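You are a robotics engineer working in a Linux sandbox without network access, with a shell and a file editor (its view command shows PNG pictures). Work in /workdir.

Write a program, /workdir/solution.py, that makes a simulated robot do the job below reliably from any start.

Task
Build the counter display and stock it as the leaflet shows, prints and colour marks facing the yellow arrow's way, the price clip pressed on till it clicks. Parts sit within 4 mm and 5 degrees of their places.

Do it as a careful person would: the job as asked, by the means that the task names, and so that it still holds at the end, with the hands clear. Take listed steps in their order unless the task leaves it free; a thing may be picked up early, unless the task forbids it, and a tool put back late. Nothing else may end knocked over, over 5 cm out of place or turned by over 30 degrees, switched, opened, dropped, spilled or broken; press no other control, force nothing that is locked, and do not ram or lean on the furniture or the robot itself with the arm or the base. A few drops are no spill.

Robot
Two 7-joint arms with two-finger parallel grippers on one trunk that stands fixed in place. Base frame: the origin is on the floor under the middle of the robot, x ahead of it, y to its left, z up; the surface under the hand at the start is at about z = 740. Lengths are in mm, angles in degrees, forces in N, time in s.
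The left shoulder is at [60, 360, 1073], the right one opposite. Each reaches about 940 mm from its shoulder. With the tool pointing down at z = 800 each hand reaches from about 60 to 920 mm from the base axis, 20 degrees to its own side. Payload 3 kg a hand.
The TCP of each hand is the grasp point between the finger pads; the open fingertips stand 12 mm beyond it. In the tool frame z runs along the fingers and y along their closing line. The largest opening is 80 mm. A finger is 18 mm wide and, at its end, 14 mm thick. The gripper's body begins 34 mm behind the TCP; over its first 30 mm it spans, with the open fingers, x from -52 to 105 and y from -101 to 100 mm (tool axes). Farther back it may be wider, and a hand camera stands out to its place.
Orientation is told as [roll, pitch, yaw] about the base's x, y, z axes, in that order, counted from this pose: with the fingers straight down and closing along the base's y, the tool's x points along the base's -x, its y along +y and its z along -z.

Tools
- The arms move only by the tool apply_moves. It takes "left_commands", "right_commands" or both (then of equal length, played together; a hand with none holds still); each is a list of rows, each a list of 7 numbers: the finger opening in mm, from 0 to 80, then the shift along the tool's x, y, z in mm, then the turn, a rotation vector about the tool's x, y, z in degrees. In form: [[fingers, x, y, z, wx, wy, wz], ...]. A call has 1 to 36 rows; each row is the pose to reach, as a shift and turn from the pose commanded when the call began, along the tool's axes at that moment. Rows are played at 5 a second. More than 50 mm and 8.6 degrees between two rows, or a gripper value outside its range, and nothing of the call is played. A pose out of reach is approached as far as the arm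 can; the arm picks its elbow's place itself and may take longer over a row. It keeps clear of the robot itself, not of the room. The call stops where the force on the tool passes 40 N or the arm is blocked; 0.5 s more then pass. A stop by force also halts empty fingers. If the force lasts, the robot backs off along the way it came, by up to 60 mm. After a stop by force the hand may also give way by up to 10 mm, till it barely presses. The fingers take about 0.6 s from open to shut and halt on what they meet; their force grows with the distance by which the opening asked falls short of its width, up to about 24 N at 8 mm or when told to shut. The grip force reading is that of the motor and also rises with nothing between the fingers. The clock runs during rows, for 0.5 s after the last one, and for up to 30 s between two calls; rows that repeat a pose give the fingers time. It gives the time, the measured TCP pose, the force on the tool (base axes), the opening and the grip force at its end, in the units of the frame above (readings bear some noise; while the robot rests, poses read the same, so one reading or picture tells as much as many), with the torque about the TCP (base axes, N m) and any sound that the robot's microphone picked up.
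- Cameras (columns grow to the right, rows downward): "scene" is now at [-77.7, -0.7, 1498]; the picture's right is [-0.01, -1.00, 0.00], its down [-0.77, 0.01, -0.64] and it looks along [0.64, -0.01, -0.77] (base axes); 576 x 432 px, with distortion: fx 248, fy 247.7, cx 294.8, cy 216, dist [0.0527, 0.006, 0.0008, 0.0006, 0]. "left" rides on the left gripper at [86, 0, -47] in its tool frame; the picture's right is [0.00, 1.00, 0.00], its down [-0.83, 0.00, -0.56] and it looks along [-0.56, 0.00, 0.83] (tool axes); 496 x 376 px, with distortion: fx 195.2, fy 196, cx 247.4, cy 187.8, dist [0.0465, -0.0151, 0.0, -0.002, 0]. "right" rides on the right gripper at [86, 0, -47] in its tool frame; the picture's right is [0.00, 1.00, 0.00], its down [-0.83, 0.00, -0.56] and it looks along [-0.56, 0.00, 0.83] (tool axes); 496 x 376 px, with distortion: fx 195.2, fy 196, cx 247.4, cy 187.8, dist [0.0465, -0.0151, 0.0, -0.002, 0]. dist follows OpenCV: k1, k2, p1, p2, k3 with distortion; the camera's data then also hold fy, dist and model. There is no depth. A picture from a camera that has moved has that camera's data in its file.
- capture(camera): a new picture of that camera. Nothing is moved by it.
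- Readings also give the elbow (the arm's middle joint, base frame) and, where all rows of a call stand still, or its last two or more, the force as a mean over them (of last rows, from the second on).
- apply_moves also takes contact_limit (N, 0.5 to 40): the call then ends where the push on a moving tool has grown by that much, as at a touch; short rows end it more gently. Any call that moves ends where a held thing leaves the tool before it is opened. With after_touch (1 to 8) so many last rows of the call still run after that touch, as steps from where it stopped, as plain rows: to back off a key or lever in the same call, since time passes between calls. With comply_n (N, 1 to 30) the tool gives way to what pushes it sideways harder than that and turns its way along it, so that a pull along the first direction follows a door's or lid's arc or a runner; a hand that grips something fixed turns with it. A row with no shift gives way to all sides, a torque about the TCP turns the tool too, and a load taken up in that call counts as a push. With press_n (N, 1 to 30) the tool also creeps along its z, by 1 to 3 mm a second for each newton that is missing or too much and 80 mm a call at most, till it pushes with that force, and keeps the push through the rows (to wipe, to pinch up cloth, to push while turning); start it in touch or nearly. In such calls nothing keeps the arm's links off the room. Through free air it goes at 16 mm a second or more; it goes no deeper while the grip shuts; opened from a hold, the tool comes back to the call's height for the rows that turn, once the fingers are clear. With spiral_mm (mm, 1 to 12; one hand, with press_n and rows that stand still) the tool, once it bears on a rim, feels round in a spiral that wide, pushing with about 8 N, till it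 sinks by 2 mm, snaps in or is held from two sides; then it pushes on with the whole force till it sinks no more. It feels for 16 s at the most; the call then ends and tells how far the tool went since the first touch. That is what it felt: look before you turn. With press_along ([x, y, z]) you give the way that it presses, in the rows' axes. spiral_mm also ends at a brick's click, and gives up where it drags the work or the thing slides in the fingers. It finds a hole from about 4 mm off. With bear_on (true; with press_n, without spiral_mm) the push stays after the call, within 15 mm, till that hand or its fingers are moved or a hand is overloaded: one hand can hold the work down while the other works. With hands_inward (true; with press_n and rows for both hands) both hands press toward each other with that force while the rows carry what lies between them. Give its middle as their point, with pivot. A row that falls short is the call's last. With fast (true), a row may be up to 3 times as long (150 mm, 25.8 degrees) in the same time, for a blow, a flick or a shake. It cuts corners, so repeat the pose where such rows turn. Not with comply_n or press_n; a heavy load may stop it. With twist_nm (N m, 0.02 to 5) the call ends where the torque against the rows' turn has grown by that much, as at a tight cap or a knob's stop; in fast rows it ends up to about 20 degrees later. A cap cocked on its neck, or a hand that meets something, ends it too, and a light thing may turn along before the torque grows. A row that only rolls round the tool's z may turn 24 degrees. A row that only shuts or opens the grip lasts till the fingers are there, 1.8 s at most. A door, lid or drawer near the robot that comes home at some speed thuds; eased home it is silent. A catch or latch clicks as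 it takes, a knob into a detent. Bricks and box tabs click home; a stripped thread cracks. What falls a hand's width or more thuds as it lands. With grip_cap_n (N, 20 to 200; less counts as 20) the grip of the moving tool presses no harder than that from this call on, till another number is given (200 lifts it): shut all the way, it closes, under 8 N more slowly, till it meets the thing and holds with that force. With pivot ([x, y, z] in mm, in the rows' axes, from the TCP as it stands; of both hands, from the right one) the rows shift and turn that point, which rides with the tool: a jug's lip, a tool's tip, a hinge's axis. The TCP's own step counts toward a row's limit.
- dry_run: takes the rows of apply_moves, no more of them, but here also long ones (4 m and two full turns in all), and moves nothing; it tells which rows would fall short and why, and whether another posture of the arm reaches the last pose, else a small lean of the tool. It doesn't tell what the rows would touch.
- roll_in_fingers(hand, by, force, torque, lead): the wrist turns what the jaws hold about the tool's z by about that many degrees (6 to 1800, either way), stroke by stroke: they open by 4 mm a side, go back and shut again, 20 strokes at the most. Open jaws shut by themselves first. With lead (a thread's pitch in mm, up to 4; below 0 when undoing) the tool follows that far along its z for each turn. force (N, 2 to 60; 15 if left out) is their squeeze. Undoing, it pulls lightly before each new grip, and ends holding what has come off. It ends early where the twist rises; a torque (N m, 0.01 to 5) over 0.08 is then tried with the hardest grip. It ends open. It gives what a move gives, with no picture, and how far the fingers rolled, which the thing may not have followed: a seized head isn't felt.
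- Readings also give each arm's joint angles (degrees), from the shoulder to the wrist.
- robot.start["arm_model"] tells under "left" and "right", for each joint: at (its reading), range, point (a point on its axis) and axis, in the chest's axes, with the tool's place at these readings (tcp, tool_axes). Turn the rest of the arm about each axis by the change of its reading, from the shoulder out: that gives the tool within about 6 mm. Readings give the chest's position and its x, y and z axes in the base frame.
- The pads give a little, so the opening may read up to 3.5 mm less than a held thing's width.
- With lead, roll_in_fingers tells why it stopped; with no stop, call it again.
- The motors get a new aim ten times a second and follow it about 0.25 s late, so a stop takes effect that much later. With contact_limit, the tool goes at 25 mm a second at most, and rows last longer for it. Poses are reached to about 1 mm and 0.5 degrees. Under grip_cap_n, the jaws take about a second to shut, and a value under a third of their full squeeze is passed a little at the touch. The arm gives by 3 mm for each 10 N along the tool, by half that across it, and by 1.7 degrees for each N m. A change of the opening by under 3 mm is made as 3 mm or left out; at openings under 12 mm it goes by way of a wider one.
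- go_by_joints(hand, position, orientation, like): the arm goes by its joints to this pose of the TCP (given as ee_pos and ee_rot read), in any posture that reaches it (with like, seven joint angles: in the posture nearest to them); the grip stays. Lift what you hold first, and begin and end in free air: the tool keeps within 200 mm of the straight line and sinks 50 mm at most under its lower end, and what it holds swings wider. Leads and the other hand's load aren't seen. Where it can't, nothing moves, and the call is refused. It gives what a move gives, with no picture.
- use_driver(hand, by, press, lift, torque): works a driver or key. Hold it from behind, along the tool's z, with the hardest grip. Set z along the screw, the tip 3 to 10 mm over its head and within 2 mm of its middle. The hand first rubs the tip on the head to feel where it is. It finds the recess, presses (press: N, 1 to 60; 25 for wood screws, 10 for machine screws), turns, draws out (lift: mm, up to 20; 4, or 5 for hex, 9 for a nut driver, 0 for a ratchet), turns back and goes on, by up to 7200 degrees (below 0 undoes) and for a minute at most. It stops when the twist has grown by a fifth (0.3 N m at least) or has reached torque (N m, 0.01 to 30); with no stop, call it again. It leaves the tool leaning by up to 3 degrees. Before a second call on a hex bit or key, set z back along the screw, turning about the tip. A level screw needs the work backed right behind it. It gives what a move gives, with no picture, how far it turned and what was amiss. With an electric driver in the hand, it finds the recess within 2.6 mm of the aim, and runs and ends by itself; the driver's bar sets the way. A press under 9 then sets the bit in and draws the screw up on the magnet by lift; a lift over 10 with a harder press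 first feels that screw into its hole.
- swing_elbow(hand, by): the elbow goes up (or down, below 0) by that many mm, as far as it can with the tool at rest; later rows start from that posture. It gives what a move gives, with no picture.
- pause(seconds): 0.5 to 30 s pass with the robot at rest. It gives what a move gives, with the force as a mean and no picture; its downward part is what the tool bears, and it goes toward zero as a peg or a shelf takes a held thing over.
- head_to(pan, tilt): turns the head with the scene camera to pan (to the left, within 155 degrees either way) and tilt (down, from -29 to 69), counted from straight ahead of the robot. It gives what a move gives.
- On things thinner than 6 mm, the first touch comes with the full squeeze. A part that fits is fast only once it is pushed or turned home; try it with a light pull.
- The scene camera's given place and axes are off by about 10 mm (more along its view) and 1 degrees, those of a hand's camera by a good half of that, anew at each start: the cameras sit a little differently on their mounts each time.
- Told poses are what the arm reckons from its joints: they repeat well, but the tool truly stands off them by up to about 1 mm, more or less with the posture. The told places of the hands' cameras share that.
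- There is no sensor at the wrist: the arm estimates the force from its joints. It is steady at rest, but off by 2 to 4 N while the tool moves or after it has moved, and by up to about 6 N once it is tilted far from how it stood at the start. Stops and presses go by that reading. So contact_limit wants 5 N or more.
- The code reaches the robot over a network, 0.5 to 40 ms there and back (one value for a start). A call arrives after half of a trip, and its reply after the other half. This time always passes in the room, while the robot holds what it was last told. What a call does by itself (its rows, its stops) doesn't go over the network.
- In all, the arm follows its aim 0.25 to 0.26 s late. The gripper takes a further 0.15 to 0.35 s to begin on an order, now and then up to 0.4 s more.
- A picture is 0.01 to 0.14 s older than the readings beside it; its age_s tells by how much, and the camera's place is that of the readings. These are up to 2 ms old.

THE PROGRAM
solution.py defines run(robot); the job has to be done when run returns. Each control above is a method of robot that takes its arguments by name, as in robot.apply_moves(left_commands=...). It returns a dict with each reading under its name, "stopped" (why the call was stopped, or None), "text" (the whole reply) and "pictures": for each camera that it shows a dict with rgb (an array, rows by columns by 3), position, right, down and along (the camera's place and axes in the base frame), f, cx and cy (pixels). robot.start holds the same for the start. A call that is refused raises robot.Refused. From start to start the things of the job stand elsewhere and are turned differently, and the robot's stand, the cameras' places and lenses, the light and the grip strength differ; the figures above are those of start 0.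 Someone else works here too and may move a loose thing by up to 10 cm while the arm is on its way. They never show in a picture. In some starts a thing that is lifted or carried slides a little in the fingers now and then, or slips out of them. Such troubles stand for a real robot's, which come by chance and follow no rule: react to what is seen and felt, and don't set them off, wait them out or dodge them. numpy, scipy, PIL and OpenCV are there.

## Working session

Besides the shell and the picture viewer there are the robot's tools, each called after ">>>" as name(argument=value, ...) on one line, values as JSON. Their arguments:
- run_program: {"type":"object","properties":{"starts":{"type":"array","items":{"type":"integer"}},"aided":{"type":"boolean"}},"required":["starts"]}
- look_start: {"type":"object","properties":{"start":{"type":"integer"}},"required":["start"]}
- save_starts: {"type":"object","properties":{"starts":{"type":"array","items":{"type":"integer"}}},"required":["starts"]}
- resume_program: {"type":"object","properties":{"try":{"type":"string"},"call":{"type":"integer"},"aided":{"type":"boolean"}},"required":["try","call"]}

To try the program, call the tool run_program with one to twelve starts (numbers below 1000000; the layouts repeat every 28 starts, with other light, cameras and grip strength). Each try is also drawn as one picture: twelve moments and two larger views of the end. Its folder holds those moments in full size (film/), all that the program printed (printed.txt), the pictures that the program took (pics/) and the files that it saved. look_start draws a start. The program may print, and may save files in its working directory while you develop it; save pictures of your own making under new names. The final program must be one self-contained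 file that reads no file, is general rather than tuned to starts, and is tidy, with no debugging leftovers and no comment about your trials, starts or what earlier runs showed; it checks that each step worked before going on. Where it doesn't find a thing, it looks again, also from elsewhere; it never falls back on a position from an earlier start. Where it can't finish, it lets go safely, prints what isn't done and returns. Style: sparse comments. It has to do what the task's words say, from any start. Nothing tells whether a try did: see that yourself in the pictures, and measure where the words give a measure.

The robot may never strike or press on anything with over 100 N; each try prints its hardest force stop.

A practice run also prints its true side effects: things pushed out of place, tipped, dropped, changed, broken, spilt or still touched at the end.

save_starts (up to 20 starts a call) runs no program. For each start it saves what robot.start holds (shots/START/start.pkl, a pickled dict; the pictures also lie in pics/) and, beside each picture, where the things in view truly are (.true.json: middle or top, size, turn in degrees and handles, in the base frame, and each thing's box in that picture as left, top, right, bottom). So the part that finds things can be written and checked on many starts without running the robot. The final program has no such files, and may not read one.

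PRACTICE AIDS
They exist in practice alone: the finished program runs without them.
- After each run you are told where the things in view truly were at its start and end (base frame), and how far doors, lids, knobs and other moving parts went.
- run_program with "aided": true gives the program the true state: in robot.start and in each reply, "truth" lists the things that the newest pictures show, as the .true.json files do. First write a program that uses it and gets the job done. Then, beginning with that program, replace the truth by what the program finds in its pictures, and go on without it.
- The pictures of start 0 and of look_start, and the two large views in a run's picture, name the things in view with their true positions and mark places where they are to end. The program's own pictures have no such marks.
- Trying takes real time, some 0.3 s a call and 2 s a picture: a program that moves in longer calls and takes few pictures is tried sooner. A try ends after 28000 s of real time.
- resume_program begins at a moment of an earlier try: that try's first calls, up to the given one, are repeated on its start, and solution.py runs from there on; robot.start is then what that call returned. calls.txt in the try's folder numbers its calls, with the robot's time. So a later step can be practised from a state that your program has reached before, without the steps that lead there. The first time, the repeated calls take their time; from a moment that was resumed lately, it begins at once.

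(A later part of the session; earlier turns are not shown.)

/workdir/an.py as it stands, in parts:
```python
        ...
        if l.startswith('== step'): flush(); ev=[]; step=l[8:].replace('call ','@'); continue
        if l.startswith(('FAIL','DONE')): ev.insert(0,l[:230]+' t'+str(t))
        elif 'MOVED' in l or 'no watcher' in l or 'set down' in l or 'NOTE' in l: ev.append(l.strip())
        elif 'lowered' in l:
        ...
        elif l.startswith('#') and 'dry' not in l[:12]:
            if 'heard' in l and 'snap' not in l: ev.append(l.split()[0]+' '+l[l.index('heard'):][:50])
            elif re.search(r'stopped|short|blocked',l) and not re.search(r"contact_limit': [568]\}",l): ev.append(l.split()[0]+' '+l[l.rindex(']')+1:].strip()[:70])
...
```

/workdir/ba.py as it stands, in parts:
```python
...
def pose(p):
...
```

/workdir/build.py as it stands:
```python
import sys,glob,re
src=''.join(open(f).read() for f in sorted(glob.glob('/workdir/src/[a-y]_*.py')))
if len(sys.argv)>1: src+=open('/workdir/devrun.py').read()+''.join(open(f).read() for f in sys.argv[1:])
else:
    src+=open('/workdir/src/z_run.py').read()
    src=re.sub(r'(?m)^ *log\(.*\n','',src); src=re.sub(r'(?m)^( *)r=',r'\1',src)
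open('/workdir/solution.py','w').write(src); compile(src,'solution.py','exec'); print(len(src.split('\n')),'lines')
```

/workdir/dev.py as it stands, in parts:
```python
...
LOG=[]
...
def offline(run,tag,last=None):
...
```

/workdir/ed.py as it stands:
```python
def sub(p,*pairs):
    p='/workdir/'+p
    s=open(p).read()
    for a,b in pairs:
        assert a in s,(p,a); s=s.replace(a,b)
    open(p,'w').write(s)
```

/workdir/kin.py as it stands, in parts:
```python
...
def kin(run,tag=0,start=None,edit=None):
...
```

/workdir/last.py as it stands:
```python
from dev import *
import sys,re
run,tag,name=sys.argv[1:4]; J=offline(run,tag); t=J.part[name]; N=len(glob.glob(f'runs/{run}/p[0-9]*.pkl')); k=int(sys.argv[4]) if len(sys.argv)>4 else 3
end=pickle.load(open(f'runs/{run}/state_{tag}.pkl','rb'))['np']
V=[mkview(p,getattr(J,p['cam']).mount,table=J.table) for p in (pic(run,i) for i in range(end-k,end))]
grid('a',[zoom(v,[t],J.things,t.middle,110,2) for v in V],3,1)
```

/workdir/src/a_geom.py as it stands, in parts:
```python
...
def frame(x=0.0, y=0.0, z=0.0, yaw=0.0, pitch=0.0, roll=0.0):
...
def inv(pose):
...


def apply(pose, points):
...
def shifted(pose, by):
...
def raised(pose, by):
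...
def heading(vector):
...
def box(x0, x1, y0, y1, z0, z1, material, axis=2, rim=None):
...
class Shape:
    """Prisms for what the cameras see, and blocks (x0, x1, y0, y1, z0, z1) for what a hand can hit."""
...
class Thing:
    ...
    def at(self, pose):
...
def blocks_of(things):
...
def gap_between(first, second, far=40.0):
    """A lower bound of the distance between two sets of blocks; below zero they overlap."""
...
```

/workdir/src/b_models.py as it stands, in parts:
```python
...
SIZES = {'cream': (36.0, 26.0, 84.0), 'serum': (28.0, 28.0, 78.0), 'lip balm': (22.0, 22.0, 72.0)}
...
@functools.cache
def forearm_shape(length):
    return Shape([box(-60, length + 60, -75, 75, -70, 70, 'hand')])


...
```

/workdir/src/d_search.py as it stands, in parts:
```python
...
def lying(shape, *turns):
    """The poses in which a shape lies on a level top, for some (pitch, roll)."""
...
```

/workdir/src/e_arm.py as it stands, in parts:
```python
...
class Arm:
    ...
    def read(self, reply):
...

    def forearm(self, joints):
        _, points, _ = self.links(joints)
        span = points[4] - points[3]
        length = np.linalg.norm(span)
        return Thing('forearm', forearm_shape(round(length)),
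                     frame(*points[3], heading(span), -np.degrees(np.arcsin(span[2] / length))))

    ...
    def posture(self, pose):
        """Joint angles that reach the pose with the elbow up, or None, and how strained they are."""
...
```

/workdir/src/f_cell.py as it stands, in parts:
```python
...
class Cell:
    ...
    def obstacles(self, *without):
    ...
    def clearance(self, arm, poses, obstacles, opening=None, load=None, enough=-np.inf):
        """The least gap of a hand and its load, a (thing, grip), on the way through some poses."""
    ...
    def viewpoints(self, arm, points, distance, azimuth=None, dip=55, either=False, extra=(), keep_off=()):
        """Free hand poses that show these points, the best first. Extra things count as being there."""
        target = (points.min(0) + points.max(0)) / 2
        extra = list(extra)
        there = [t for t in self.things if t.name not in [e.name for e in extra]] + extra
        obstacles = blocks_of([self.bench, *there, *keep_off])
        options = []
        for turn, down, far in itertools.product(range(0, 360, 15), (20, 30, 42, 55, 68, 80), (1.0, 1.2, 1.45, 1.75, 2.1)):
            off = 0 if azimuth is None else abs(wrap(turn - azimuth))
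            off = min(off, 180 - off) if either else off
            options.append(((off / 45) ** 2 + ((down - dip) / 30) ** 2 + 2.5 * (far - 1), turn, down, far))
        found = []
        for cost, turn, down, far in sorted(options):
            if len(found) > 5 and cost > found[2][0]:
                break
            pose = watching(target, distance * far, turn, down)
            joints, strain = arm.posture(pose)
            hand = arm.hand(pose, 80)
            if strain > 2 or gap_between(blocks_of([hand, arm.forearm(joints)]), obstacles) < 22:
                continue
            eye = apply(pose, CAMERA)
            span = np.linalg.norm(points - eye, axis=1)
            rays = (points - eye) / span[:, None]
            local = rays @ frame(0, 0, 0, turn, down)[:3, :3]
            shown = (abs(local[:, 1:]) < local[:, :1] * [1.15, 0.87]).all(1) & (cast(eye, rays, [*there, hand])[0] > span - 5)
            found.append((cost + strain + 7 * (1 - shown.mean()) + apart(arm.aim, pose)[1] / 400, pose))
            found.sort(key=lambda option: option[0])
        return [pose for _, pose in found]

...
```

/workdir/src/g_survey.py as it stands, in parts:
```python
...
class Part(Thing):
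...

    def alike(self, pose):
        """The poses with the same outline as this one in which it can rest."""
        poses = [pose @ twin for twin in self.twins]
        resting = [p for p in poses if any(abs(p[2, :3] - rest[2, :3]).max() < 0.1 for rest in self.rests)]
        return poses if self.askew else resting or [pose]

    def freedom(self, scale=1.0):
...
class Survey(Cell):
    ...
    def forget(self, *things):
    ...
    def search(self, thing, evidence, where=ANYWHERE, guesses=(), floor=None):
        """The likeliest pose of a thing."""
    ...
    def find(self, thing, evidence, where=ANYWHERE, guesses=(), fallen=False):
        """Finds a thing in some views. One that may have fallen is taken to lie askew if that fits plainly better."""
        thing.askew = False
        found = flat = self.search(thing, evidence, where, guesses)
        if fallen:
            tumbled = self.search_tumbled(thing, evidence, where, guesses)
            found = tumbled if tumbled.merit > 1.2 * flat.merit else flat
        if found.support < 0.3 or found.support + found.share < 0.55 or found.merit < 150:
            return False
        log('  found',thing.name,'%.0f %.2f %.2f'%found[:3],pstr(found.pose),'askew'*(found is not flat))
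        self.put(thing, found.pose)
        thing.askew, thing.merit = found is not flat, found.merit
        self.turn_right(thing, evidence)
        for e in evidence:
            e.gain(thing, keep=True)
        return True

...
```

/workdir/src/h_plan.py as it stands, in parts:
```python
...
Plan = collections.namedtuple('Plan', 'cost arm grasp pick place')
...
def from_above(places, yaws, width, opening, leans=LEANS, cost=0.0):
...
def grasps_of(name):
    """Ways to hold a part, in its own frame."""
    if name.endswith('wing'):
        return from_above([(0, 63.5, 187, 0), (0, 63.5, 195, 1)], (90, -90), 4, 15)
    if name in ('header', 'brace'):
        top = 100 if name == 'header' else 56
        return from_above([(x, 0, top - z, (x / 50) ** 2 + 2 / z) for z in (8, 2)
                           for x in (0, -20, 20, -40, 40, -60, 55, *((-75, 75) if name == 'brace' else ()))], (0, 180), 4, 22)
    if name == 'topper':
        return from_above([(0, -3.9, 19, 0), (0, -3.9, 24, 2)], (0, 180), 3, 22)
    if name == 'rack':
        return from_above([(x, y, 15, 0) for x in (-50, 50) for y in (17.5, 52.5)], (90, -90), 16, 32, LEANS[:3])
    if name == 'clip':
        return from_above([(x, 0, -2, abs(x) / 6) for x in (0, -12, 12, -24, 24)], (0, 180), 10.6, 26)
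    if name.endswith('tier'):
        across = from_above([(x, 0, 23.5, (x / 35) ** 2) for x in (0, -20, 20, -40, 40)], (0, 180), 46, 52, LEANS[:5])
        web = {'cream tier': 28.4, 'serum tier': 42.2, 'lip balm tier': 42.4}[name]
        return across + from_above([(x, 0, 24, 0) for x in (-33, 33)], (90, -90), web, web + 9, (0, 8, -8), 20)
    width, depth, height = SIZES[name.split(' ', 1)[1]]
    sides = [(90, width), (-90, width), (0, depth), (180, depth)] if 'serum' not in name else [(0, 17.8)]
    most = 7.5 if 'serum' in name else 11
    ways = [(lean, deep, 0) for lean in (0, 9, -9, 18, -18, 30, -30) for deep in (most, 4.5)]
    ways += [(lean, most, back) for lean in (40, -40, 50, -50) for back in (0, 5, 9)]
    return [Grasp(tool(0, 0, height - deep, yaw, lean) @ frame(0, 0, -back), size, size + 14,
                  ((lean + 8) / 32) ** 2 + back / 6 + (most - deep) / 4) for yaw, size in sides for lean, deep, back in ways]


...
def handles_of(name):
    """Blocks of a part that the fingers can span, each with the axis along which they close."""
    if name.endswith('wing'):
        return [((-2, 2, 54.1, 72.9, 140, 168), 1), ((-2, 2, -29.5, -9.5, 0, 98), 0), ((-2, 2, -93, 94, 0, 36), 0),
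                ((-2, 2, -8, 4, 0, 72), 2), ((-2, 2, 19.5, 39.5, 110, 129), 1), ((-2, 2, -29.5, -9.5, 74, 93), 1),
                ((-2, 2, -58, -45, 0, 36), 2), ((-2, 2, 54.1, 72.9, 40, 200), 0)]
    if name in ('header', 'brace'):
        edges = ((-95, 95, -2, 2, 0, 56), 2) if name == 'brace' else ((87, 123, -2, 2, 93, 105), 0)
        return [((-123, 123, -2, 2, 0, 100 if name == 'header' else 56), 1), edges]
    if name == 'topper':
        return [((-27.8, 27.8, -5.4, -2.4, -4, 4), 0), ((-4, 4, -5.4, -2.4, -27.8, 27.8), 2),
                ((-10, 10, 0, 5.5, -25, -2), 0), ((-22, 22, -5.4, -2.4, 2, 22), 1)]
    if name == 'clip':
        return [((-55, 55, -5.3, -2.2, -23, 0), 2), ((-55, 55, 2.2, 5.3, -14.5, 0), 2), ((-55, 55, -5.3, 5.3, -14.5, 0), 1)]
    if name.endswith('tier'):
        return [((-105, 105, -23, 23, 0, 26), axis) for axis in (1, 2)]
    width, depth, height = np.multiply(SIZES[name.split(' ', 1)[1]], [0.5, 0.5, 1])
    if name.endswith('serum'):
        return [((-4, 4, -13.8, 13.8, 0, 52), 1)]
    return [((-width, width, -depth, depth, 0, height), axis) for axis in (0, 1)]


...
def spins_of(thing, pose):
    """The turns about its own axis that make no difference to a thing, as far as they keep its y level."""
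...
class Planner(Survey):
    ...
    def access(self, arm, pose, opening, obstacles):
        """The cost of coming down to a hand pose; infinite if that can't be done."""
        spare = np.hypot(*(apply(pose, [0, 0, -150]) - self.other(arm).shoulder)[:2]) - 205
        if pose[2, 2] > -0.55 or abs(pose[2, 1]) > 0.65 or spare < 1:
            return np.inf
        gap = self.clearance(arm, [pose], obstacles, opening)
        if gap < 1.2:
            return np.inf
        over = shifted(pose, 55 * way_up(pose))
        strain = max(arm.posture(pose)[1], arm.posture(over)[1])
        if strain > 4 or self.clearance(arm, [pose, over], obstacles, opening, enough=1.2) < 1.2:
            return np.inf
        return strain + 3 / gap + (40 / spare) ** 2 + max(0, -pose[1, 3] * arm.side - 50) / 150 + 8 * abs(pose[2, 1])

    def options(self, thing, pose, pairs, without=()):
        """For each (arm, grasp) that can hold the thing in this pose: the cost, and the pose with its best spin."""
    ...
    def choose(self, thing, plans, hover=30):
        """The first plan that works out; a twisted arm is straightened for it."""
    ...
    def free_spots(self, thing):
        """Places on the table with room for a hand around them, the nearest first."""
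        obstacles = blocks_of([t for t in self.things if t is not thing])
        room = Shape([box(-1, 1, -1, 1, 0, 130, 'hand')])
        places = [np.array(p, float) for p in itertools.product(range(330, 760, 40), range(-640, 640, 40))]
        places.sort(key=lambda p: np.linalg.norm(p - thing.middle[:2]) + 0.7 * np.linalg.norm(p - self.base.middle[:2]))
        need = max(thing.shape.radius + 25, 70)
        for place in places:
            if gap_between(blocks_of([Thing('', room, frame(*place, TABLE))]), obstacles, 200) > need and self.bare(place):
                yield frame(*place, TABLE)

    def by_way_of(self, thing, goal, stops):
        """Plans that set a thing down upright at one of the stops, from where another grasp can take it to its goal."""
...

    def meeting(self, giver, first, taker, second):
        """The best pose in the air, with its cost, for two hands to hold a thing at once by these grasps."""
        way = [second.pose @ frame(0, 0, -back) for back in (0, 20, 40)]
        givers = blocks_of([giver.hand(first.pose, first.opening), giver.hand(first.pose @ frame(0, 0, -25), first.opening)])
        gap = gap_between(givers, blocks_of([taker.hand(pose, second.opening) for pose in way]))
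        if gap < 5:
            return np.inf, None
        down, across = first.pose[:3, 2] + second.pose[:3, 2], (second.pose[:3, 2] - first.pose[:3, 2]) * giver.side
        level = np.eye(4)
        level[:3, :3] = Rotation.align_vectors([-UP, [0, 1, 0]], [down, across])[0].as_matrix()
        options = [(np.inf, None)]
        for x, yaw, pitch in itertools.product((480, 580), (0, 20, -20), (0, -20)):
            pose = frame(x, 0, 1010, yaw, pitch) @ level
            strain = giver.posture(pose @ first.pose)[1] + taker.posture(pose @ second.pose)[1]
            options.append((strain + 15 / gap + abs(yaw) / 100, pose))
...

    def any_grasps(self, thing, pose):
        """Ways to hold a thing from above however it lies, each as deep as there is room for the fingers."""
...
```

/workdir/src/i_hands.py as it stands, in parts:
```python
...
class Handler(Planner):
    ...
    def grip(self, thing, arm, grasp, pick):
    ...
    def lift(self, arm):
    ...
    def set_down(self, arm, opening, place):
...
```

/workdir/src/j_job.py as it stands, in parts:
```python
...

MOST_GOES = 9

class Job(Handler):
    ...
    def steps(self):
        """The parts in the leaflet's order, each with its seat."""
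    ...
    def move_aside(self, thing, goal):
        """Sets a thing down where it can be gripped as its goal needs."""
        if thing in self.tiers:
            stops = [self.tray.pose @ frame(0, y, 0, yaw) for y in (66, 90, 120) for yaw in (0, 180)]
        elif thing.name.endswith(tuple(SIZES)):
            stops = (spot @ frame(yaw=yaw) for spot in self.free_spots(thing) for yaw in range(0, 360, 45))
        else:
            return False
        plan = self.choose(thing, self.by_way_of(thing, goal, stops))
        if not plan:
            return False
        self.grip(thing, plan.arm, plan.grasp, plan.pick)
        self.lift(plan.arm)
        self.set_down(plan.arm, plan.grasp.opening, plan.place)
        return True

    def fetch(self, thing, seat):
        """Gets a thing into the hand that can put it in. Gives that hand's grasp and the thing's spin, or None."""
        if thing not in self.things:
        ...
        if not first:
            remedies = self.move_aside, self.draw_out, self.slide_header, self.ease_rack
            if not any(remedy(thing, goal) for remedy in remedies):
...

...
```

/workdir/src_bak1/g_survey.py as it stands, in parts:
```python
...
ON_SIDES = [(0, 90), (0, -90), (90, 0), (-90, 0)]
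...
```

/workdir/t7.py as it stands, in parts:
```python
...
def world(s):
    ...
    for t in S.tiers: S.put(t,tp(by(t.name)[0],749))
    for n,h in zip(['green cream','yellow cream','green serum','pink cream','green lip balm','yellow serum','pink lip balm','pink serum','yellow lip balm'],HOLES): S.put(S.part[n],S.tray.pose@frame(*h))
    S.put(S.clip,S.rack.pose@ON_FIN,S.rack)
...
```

```bash
cd /workdir && python - <<'E'
from ed import sub
sub('src/g_survey.py',("found = flat = self.search(thing, evidence, where, guesses)","found = flat = self.search(thing, evidence, where, () if fallen else guesses)"))
sub('src/b_models.py',("""def forearm_shape(length):
    return Shape([box(-60, length + 60, -75, 75, -70, 70, 'hand')])
""","""def forearm_shape(length, wrist):
    return Shape([box(-60, length + 60, -75, 75, -70, 70, 'hand'), box(length - 150, length + 45, -wrist, wrist, -50, 50, 'hand')])
"""))
sub('src/e_arm.py',("    def forearm(self, joints):\n","    def forearm(self, joints, wrist=75):\n"),("forearm_shape(round(length))","forearm_shape(round(length), wrist)"))
sub('src/f_cell.py',("gap_between(blocks_of([hand, arm.forearm(joints)]), obstacles) < 22","gap_between(blocks_of([hand, arm.forearm(joints, 115)]), obstacles) < 22"))
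sub('src/h_plan.py',
("""        strain = max(arm.posture(pose)[1], arm.posture(over)[1])
        if strain > 4 or self.clearance(arm, [pose, over], obstacles, opening, enough=1.2) < 1.2:
            return np.inf
        return strain + 3 / gap + (40 / spare) ** 2 + max(0, -pose[1, 3] * arm.side - 50) / 150 + 8 * abs(pose[2, 1])
""","""        joints, strain = arm.posture(pose)
        strain = max(strain, arm.posture(over)[1])
        if strain > 4 or self.clearance(arm, [pose, over], obstacles, opening, enough=1.2) < 1.2:
            return np.inf
        crowding = max(0, 20 - gap_between(blocks_of([arm.forearm(joints, 130)]), obstacles)) / 10
        crossing = max(0, -pose[1, 3] * arm.side - 50) / 150
        return strain + 3 / gap + (40 / spare) ** 2 + crowding + crossing + 8 * abs(pose[2, 1])
"""),
("""        return from_above([(x, 0, top - z, (x / 50) ** 2 + 2 / z) for z in (8, 2)
                           for x in (0, -20, 20, -40, 40, -60, 55, *((-75, 75) if name == 'brace' else ()))], (0, 180), 4, 22)
""","""        places = [(x, 0, top - z, (x / 50) ** 2 + 2 / z) for z in (8, 2)
                  for x in (0, -20, 20, -40, 40, -60, 55, *((-75, 75) if name == 'brace' else ()))]
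        return from_above(places, (0, 180), 4, 22, cost=0.7) + from_above(places[:5], (0, 180), 4, 34)
"""),
("""    return [((-width, width, -depth, depth, 0, height), axis) for axis in (0, 1)]
""","""    return [((-width, width, -depth, depth, 0, height), axis) for axis in range(2 + (height < 75))]
"""),
("    def meeting(self,",'''    def lay_outs(self, thing):
        """Plans that lay a fallen thing flat in an open place, by whatever grasp there is room for."""
        start = thing.pose @ spins_of(thing, thing.pose)[0]
        pairs = self.pairs(thing, self.any_grasps(thing, start))
        picks = self.options(thing, start, pairs)
        pairs = {n: pairs[n] for n in sorted(picks, key=lambda n: picks[n][0] + pairs[n][1].cost)[:12]}
        rest = max(lying(thing.shape, (0, 0), (180, 0), *ON_SIDES), key=lambda rest: rest[2, :3] @ start[2, :3])
        rest = shifted(rest, -apply(rest, thing.shape.middle) * [1, 1, 0])
        ahead = heading((start @ inv(rest))[:, 0])
        plans = []
        for spot, turn in itertools.product(itertools.islice(self.free_spots(thing), 12 * bool(pairs)), (0, 45, -45)):
            place = spot @ frame(yaw=ahead + turn) @ rest
            plans += [Plan(picks[n][0] + cost + pairs[n][1].cost + abs(turn) / 90, *pairs[n], picks[n][1], place)
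                      for n, (cost, _) in self.options(thing, raised(place, 3), pairs).items()]
        return sorted(plans, key=lambda plan: plan.cost)

    def meeting(self,'''))
sub('src/j_job.py',
("""        if thing in self.tiers:
            stops = [self.tray.pose @ frame(0, y, 0, yaw) for y in (66, 90, 120) for yaw in (0, 180)]
        elif thing.name.endswith(tuple(SIZES)):
            stops = (spot @ frame(yaw=yaw) for spot in self.free_spots(thing) for yaw in range(0, 360, 45))
        else:
            return False
        plan = self.choose(thing, self.by_way_of(thing, goal, stops))
        if not plan:
            return False
        self.grip(thing, plan.arm, plan.grasp, plan.pick)
        self.lift(plan.arm)
        self.set_down(plan.arm, plan.grasp.opening, plan.place)
        return True
""",'''        if not thing.name.endswith(('tier', *SIZES)):
            return False
        stops = (spot @ frame(yaw=yaw) for spot in self.free_spots(thing) for yaw in range(0, 360, 45))
        if thing in self.tiers:
            on_tray = (self.tray.pose @ frame(0, y, 0, yaw) for y in (66, 90, 120) for yaw in (0, 180))
            others = self.obstacles(thing)
            stops = itertools.chain((stop for stop in on_tray
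                                     if gap_between(blocks_of([thing.at(raised(stop, 4))]), others) > 3), stops)
        return self.carry(thing, self.by_way_of(thing, goal, stops))

    def carry(self, thing, plans):
        plan = self.choose(thing, plans)
        if not plan:
            return False
        self.grip(thing, plan.arm, plan.grasp, plan.pick)
        self.lift(plan.arm)
        self.set_down(plan.arm, plan.grasp.opening, plan.place)
        return True

    def lay_out(self, thing, _):
        """Takes a fallen thing out into the open."""
        if thing.host or thing.pose[2, 2] > 0.99 or not self.carry(thing, self.lay_outs(thing)):
            return False
        thing.sure, thing.askew = False, not thing.resting(thing.pose)
        return True

    def clear_around(self, thing, _):
        """Sets aside one of the loose things that stand in the hand's way."""
        def remoteness(other):
            return gap_between(blocks_of([other]), blocks_of([thing]), 200)

        goals = {part: seat.goal for part, seat in self.steps() if part.name.endswith(('tier', *SIZES))}
        near = sorted((t for t in self.things if t in goals and t is not thing and not t.host), key=remoteness)
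        near = [t for t in near if remoteness(t) < 105]
        for count in range(1, len(near) + 1):
            things = self.things
            self.forget(*near[:count])
            free = self.options(thing, thing.pose, self.pairs(thing, self.any_grasps(thing, thing.pose)))
            self.things = things
            if free and self.carry(near[count - 1], self.by_way_of(near[count - 1], None, self.stops(near[count - 1]))):
                return True
        return False
'''))
E
grep -n "def by_way_of" -A20 src/h_plan.py | head -5
```

```text
192:    def by_way_of(self, thing, goal, stops):
193-        """Plans that set a thing down upright at one of the stops, from where another grasp can take it to its goal."""
194-        pairs = self.pairs(thing)
195-        picks, places = self.options(thing, thing.pose, pairs), self.options(thing, goal, pairs)
196-        plans = []
```

```bash
cd /workdir && python - <<'E'
from ed import sub
s=open('src/j_job.py').read()
i,j=s.index('    def clear_around('),s.index('    def fetch(')
s=s[:i]+'''    def clear_around(self, thing, _):
        """Sets aside the nearest of the loose things that stand around a thing."""
        gaps = {t: gap_between(blocks_of([t]), blocks_of([thing]), 200) for t in self.things
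                if t is not thing and not t.host and t.name.endswith(('tier', *SIZES))}
        for other in sorted((t for t in gaps if gaps[t] < 100), key=gaps.get):
            spots = (spot for spot in self.free_spots(other)
                     if np.linalg.norm(spot[:3, 3] - thing.middle) > 90 + thing.shape.radius + other.shape.radius)
            plans = [plan for spot in itertools.islice(spots, 8)
                     for plan in self.plans(other, spot @ frame(yaw=heading(other.pose[:, 0])))]
            if self.carry(other, sorted(plans, key=lambda plan: plan.cost)):
                return True
        return False

'''+s[j:]
open('src/j_job.py','w').write(s)
sub('src/j_job.py',("remedies = self.move_aside, self.draw_out, self.slide_header, self.ease_rack","remedies = self.move_aside, self.draw_out, self.slide_header, self.ease_rack, self.lay_out, self.clear_around"),
("MOST_GOES = 9","MOST_GOES = 12"))
sub('src/g_survey.py',("""    def alike(self, pose):""","""    def resting(self, pose):
        return any(abs(pose[2, :3] - rest[2, :3]).max() < 0.1 for rest in self.rests)

    def alike(self, pose):"""),
("""        resting = [p for p in poses if any(abs(p[2, :3] - rest[2, :3]).max() < 0.1 for rest in self.rests)]
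        return poses if self.askew else resting or [pose]
""","""        return poses if self.askew else list(filter(self.resting, poses)) or [pose]
"""))
sub('src/h_plan.py',("""        places = [np.array(p, float) for p in itertools.product(range(330, 760, 40), range(-640, 640, 40))]
""","""        places = [np.array(p, float) for p in itertools.product(range(330, 900, 40), range(-640, 640, 40))]
"""))
E
cat > t34.py <<'E'
from kin import *
J=offline('033_start18',99); t=J.part['pink lip balm']; t.askew=True; seat=dict(J.steps())[t]
t0=time.time(); G=J.any_grasps(t,t.pose); print(len(G),len(J.options(t,t.pose,J.pairs(t,G))),time.time()-t0)
def ed(J): J.part['pink lip balm'].askew=True
kin('033_start18',99,13,ed); print('\n'.join(l for l in LOG if 'plan' in l or 'set' in l))
E
python t34.py
```

```text
11 9 0.2297365665435791
033_start18 l10+l12 l4 l4+r1 l2 l5+l2 23s
  plan pink lip balm left 9.6 (14.9 0.0 67.5 | yaw 180.00 p -69.60 r 0.00) of 179
  set down pink lip balm left 0.0
  plan pink lip balm left 11.5 (4.0 0.0 10.0 | yaw 0.00 p -90.00 r 180.00) of 8
  plan green lip balm left 3.8 (0.0 0.0 61.0 | yaw -90.00 p 30.00 r 0.00) of 23
  plan yellow lip balm left 3.6 (0.0 0.0 61.0 | yaw 180.00 p -18.00 r 0.00) of 53
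  set down yellow lip balm left 0.0
  plan yellow lip balm right 1.1 (0.0 0.0 61.0 | yaw 90.00 p -18.00 r 0.00) of 4
  plan header left 1.8 (0.0 0.0 92.0 | yaw 0.00 p 30.00 r 0.00) of 206
  plan rack left 5.1 (50.0 17.5 15.0 | yaw -90.00 p 0.00 r 0.00) of 288
  plan topper left 1.7 (0.0 -3.9 19.0 | yaw 0.00 p 15.00 r 0.00) of 45
```

```bash
cd /workdir && echo "RESUME=None; STOP=99; SEED=1; DROP=('clip','cream','serum','lip balm','topper')" > cfg.py && python build.py cfg.py devstate.py xd.py
sed -i "s/elif 'MOVED' in l or/elif l.startswith('  plan') and any('DROP' in e for e in ev): ev.append('plan '+' '.join(l.split(' (')[0].split()[-3:]))\n        elif l.startswith('  DROP'): ev.append('DROP')\n        elif 'left the fingers' in l and ev and ev[-1]=='DROP': pass\n        elif 'MOVED' in l or/; s/if 'heard' in l and 'snap' not in l:/if 'heard' in l and 'snap' not in l and not (ev and ev[-1]=='DROP'):/; s/ev.insert(0,l\[:230\]/ev.insert(0,l[:130]/" an.py
```

```text
2566 lines
```

>>> run_program(starts=[5,26,27,10])

```text
start 5: the program ran to its end; ended at 896 s after 428 calls; force stops 0; side effects: none; picture: runs/034_start5/film.png
truly, at the start (base frame, mm): display base middle [672.0, -13.0, 758.0], turned -101.0 degrees; stepped wing middle [665.0, 363.0, 849.0], turned -99.0 degrees; stepped wing middle [660.0, 329.0, 849.0], turned -99.0 degrees; back brace middle [649.0, 260.0, 777.0], turned -9.0 degrees; header card middle [654.0, 295.0, 799.0], turned -9.0 degrees; round topper middle [562.0, 218.0, 785.0], turned -9.0 degrees; lip balm tier middle [712.0, -310.0, 762.0], turned -90.0 degrees; lip balm carton middle [518.0, -310.0, 785.0], turned -90.0 degrees; lip balm carton middle [518.0, -198.0, 785.0], turned -90.0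 degrees; lip balm carton middle [559.0, -515.0, 751.0], turned 1.0 degrees; serum tier middle [778.0, -310.0, 762.0], turned -90.0 degrees; serum bottle middle [518.0, -366.0, 788.0], turned -90.0 degrees; serum bottle middle [576.0, -343.0, 788.0], turned -90.0 degrees; serum bottle middle [682.0, -485.0, 779.0], turned -120.0 degrees; cream tier middle [646.0, -310.0, 762.0], turned -90.0 degrees; cream carton middle [484.0, -483.0, 782.0], turned -163.0 degrees
truly, at the end (base frame, mm): display base middle [668.0, -11.0, 758.0], turned -102.0 degrees; stepped wing middle [656.0, -122.0, 844.0], turned -102.0 degrees; stepped wing middle [702.0, 96.0, 844.0], turned -102.0 degrees; back brace middle [760.0, -30.0, 812.0], turned -102.0 degrees; header card middle [753.0, 281.0, 799.0], turned -9.0 degrees; round topper middle [562.0, 219.0, 785.0], turned -9.0 degrees; lip balm tier middle [712.0, -310.0, 762.0], turned -90.0 degrees; lip balm carton middle [518.0, -310.0, 785.0], turned -90.0 degrees; lip balm carton middle [518.0, -198.0, 785.0], turned -90.0 degrees; lip balm carton middle [559.0, -515.0, 751.0], turned 1.0 degrees; serum tier middle [778.0, -310.0, 762.0], turned -90.0 degrees; serum bottle middle [518.0, -366.0, 788.0], turned -90.0 degrees; serum bottle middle [576.0, -343.0, 788.0], turned -90.0 degrees; serum bottle middle [682.0, -485.0, 779.0], turned -120.0 degrees; cream tier middle [646.0, -310.0, 762.0], turned -90.0 degrees; cream carton middle [484.0, -483.0, 782.0], turned -163.0 degrees
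the clip has left the fingers; looking for it again
the clip is not where it was; looking for it again
the clip is not where it was; looking for it again
the clip is not where it was; looking for it again
the clip is not where it was; looking for it again
the green serum has left the fingers; looking for it again

start 26: the program ran to its end; ended at 677 s after 400 calls; force stops 0; side effects: cd tier2 on the floor; picture: runs/034_start26/film.png
truly, at the start (base frame, mm): display base middle [683.0, 111.0, 758.0], turned -93.0 degrees; stepped wing middle [613.0, 472.0, 849.0], turned -94.0 degrees; stepped wing middle [611.0, 437.0, 849.0], turned -94.0 degrees; back brace middle [606.0, 368.0, 777.0], turned -4.0 degrees; header card middle [608.0, 403.0, 799.0], turned -4.0 degrees; round topper middle [522.0, 318.0, 785.0], turned -4.0 degrees; lip balm tier middle [697.0, -203.0, 762.0], turned -91.0 degrees; lip balm carton middle [503.0, -199.0, 785.0], turned -91.0 degrees; lip balm carton middle [495.0, -380.0, 776.0], turned 158.0 degrees; lip balm carton middle [565.0, -403.0, 751.0], turned 1.0 degrees; serum tier middle [763.0, -204.0, 762.0], turned -91.0 degrees; serum bottle middle [502.0, -255.0, 788.0], turned -91.0 degrees; serum bottle middle [560.0, -233.0, 788.0], turned -91.0 degrees; serum bottle middle [504.0, -143.0, 788.0], turned -91.0 degrees; cream tier middle [631.0, -201.0, 762.0], turned -91.0 degrees; cream carton middle [632.0, -379.0, 782.0], turned -74.0 degrees
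truly, at the end (base frame, mm): display base middle [687.0, 114.0, 758.0], turned -94.0 degrees; stepped wing middle [692.0, 2.0, 844.0], turned -94.0 degrees; stepped wing middle [707.0, 224.0, 844.0], turned -94.0 degrees; back brace middle [782.0, 108.0, 812.0], turned -94.0 degrees; header card middle [708.0, 396.0, 799.0], turned -4.0 degrees; round topper middle [522.0, 318.0, 785.0], turned -4.0 degrees; lip balm tier middle [630.0, 117.0, 793.0], turned -94.0 degrees; lip balm carton middle [503.0, -199.0, 785.0], turned -91.0 degrees; lip balm carton middle [495.0, -380.0, 776.0], turned 158.0 degrees; lip balm carton middle [565.0, -403.0, 751.0], turned 1.0 degrees; serum tier middle [680.0, 115.0, 829.0], turned -94.0 degrees; serum bottle middle [502.0, -255.0, 788.0], turned -91.0 degrees; serum bottle middle [560.0, -233.0, 788.0], turned -91.0 degrees; serum bottle middle [504.0, -143.0, 788.0], turned -91.0 degrees; cream carton middle [632.0, -379.0, 782.0], turned -74.0 degrees; cream carton middle [562.0, -101.0, 791.0], turned -91.0 degrees
the clip has left the fingers; looking for it again
the cream tier is not where it was; looking for it again

start 27: the program ran to its end; ended at 1812 s after 1119 calls; force stops 0; side effects: cd pack10 on the floor; picture: runs/034_start27/film.png
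truly, at the start (base frame, mm): display base middle [499.0, 39.0, 758.0], turned -5.0 degrees; stepped wing middle [464.0, 390.0, 849.0], turned -90.0 degrees; stepped wing middle [463.0, 356.0, 849.0], turned -90.0 degrees; back brace middle [462.0, 286.0, 777.0], turned 0.0 degrees; header card middle [463.0, 321.0, 799.0], turned 0.0 degrees; round topper middle [382.0, 231.0, 785.0], turned 0.0 degrees; lip balm tier middle [562.0, -260.0, 762.0], turned -90.0 degrees; lip balm carton middle [368.0, -260.0, 785.0], turned -90.0 degrees; lip balm carton middle [368.0, -148.0, 785.0], turned -90.0 degrees; lip balm carton middle [377.0, -470.0, 751.0], turned 10.0 degrees; serum tier middle [628.0, -260.0, 762.0], turned -90.0 degrees; serum bottle middle [368.0, -316.0, 788.0], turned -90.0 degrees; serum bottle middle [426.0, -293.0, 788.0], turned -90.0 degrees; serum bottle middle [424.0, -448.0, 754.0], turned 171.0 degrees; cream tier middle [496.0, -260.0, 762.0], turned -90.0 degrees; cream carton middle [426.0, -359.0, 791.0], turned -90.0 degrees
truly, at the end (base frame, mm): display base middle [502.0, 39.0, 758.0], turned -5.0 degrees; stepped wing middle [614.0, 40.0, 844.0], turned -5.0 degrees; stepped wing middle [392.0, 62.0, 844.0], turned -5.0 degrees; back brace middle [511.0, 133.0, 812.0], turned -6.0 degrees; header card middle [509.0, 113.0, 942.0], turned -6.0 degrees; round topper middle [584.0, 105.0, 990.0], turned -6.0 degrees; lip balm tier middle [498.0, -19.0, 793.0], turned -6.0 degrees; lip balm carton middle [433.0, -12.0, 822.0], turned -6.0 degrees; lip balm carton middle [498.0, -19.0, 822.0], turned -5.0 degrees; lip balm carton middle [564.0, -26.0, 822.0], turned -6.0 degrees; serum tier middle [502.0, 31.0, 829.0],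 turned -6.0 degrees; serum bottle middle [503.0, 30.0, 861.0], turned -174.0 degrees; serum bottle middle [567.0, 24.0, 861.0], turned 101.0 degrees; cream tier middle [506.0, 79.0, 865.0], turned -6.0 degrees; cream carton middle [441.0, 86.0, 900.0], turned -6.0 degrees; cream carton middle [507.0, 79.0, 900.0], turned -6.0 degrees
the clip has left the fingers; looking for it again
the cream tier is not where it was; looking for it again
the pink cream has left the fingers; looking for it again
the green cream has left the fingers; looking for it again
the yellow cream has left the fingers; looking for it again
the pink serum has left the fingers; looking for it again
the green serum has left the fingers; looking for it again
the yellow serum has left the fingers; looking for it again
the yellow serum has left the fingers; looking for it again
the pink lip balm is not where it was; looking for it again
the pink lip balm has left the fingers; looking for it again
the green lip balm has left the fingers; looking for it again
the yellow lip balm has left the fingers; looking for it again
the topper has left the fingers; looking for it again

start 10: the program ran to its end; ended at 2134 s after 1189 calls; force stops 0; side effects: none; picture: runs/034_start10/film.png
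truly, at the start (base frame, mm): display base middle [400.0, 140.0, 758.0], turned -90.0 degrees; stepped wing middle [354.0, 520.0, 849.0], turned -80.0 degrees; stepped wing middle [360.0, 484.0, 849.0], turned -80.0 degrees; back brace middle [372.0, 415.0, 777.0], turned 10.0 degrees; header card middle [366.0, 450.0, 799.0], turned 10.0 degrees; round topper middle [302.0, 347.0, 785.0], turned 10.0 degrees; lip balm tier middle [469.0, -149.0, 762.0], turned -90.0 degrees; lip balm carton middle [275.0, -149.0, 785.0], turned -90.0 degrees; lip balm carton middle [275.0, -37.0, 785.0], turned -90.0 degrees; lip balm carton middle [234.0, -314.0, 776.0], turned -45.0 degrees; serum tier middle [535.0, -149.0, 762.0], turned -90.0 degrees; serum bottle middle [275.0, -205.0, 788.0], turned -90.0 degrees; serum bottle middle [333.0, -182.0, 788.0], turned -90.0 degrees; serum bottle middle [275.0, -93.0, 788.0], turned -90.0 degrees; cream tier middle [397.0, -122.0, 762.0], turned 94.0 degrees; cream carton middle [381.0, -334.0, 782.0], turned 160.0 degrees
truly, at the end (base frame, mm): display base middle [396.0, 142.0, 758.0], turned -92.0 degrees; stepped wing middle [402.0, 30.0, 844.0], turned -92.0 degrees; stepped wing middle [412.0, 252.0, 844.0], turned -92.0 degrees; back brace middle [490.0, 137.0, 812.0], turned -92.0 degrees; header card middle [471.0, 139.0, 942.0], turned -92.0 degrees; round topper middle [360.0, 291.0, 746.0], turned -129.0 degrees; lip balm tier middle [338.0, 145.0, 793.0], turned -92.0 degrees; lip balm carton middle [341.0, 211.0, 822.0], turned -92.0 degrees; lip balm carton middle [339.0, 145.0, 822.0], turned -91.0 degrees; lip balm carton middle [336.0, 80.0, 822.0], turned -92.0 degrees; serum tier middle [388.0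, 142.0, 829.0], turned -92.0 degrees; serum bottle middle [391.0, 208.0, 861.0], turned -180.0 degrees; serum bottle middle [388.0, 142.0, 861.0], turned 173.0 degrees; serum bottle middle [386.0, 76.0, 861.0], turned -74.0 degrees; cream tier middle [436.0, 139.0, 865.0], turned -92.0 degrees; cream carton middle [439.0, 206.0, 900.0], turned -92.0 degrees
the clip has left the fingers; looking for it again
the pink cream has left the fingers; looking for it again
the green cream has left the fingers; looking for it again
the yellow cream has left the fingers; looking for it again
the green serum has left the fingers; looking for it again
the yellow serum has left the fingers; looking for it again
the green lip balm has left the fingers; looking for it again
the pink lip balm has left the fingers; looking for it again
the pink serum has left the fingers; looking for it again
the green lip balm could not be reached by the fingers; looking for it again
the green lip balm could not be reached by the fingers; looking for it again
the green lip balm could not be reached by the fingers; looking for it again
the green lip balm could not be reached by the fingers; looking for it again
the green lip balm could not be reached by the fingers; looking for it again
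the green lip balm could not be reached by the fingers; looking for it again
the green lip balm could not be reached by the fingers; looking for it again
the green lip balm could not be reached by the fingers; looking for it again
the yellow lip balm has left the fingers; looking for it again
the topper has left the fingers; looking for it again
```

```bash
cd /workdir && python an.py 034 | sed -E 's/the fingers//g; s/lip balm/lb/g' | cut -c1-300
```

```text
##### 034_start10
  0 clip @50 | DROP; plan clip left 6.4
  6 cream tier @297 | set down cream tier left 0.1
  7 pink cream @344 | DROP; plan cream left 2.4
  8 green cream @398 | DROP; plan cream left 0.9
  9 yellow cream @451 | FAIL Trouble('there is no way to take the yellow cream') fetch:2426 < install:2446 < run:2562 t1351; DROP; plan serum left 1.2; DROP; plan serum left 1.2; set down green serum left 0.1; plan serum left 0.7; DROP; plan serum left 0.7; set down yellow serum left 0.3; plan balm 
  14 green lb @824 | MOVED the green lb could not be reached by ; MOVED the green lb could not be reached by ; MOVED the green lb could not be reached by ; MOVED the green lb could not be reached by ; MOVED the green lb could not be reached by ; MOVED the green lb could not be reached by ; MOVED the
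  15 yellow lb @1036 | DROP; plan balm left 8.9; slid -1 0 4 -0 -3 0 0.67; set down yellow lb left -2.1; plan balm right 2.3; rechk -2 5 0 0 0 0 0.67
  17 topper @1146 | FAIL Trouble('there is no way to take the topper') fetch:2426 < install:2446 < run:2562 t2134; DROP
##### 034_start26
  0 clip @48 | DROP; plan clip left 5.6; plan clip left 5.3
  6 cream tier @298 | FAIL Trouble('the cream tier is not to be seen') look_for:1631 < install:2459 < run:2562 t676; set down cream tier left -4.0; #315 heard: thud; rechk 4 -2 0 0 0 0 0.19; MOVED the cream tier is not where it was
##### 034_start27
  0 clip @50 | DROP; plan clip left 3.8; plan clip left 3.6; slid -3 0 -2 -1 0 -0 0.73
  1 near wing @156 | rechk 0 -1 -0 -0 0 -0 0.28; slid -2 -0 2 0 4 0 0.55; left 30.5
  3 brace @225 | slid -0 -0 6 0 4 0 0.66
  6 cream tier @308 | rechk 1 -2 0 0 0 1 0.04; MOVED the cream tier is not where it was
  7 pink cream @351 | DROP; plan cream right 5.9
  8 green cream @405 | DROP; plan cream right 1.2
  9 yellow cream @455 | #467 stopped in row 6 (right hand): the held thing left the tool;; MOVED the yellow cream has left 
  10 pink serum @523 | FAIL Trouble('the pink serum is not to be seen') look_for:1631 < install:2459 < run:2562 t961; DROP
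  11 green serum @619 | DROP; plan serum right 1.1
  12 yellow serum @673 | DROP; plan serum right 5.2; #713 stopped in row 4 (right hand): the held thing left the tool;; MOVED the yellow serum has left ; plan serum right 5.2
  13 pink lb @764 | rechk -1 -1 0 0 0 0 0.04; MOVED the pink lb is not where it was; DROP; plan balm left 7.6
  14 green lb @864 | DROP; plan balm right 2.0
  15 yellow lb @920 | DROP; plan balm right 6.6
  17 topper @1046 | DROP; plan topper left 4.7
##### 034_start5
  0 clip @48 | FAIL Trouble('the right hand finds no place to look from') aim_at:1247 < look:1250 < examine:1559 < look_for:1628 < install:2459 < t420; DROP; plan clip right 3.6; rechk 0 0 0 0 0 0 0.00; MOVED the clip is not where it was; plan clip right 3.6; rechk 0 0 0 0 0 0 0.00; MOVED the clip i
  1 near wing @239 | no watcher
  2 far wing @263 | no watcher
  3 brace @289 | no watcher
  4 lb tier @331 | FAIL Trouble('the green serum is not to be seen') look_for:1631 < install:2459 < run:2562 t896; DROP
```

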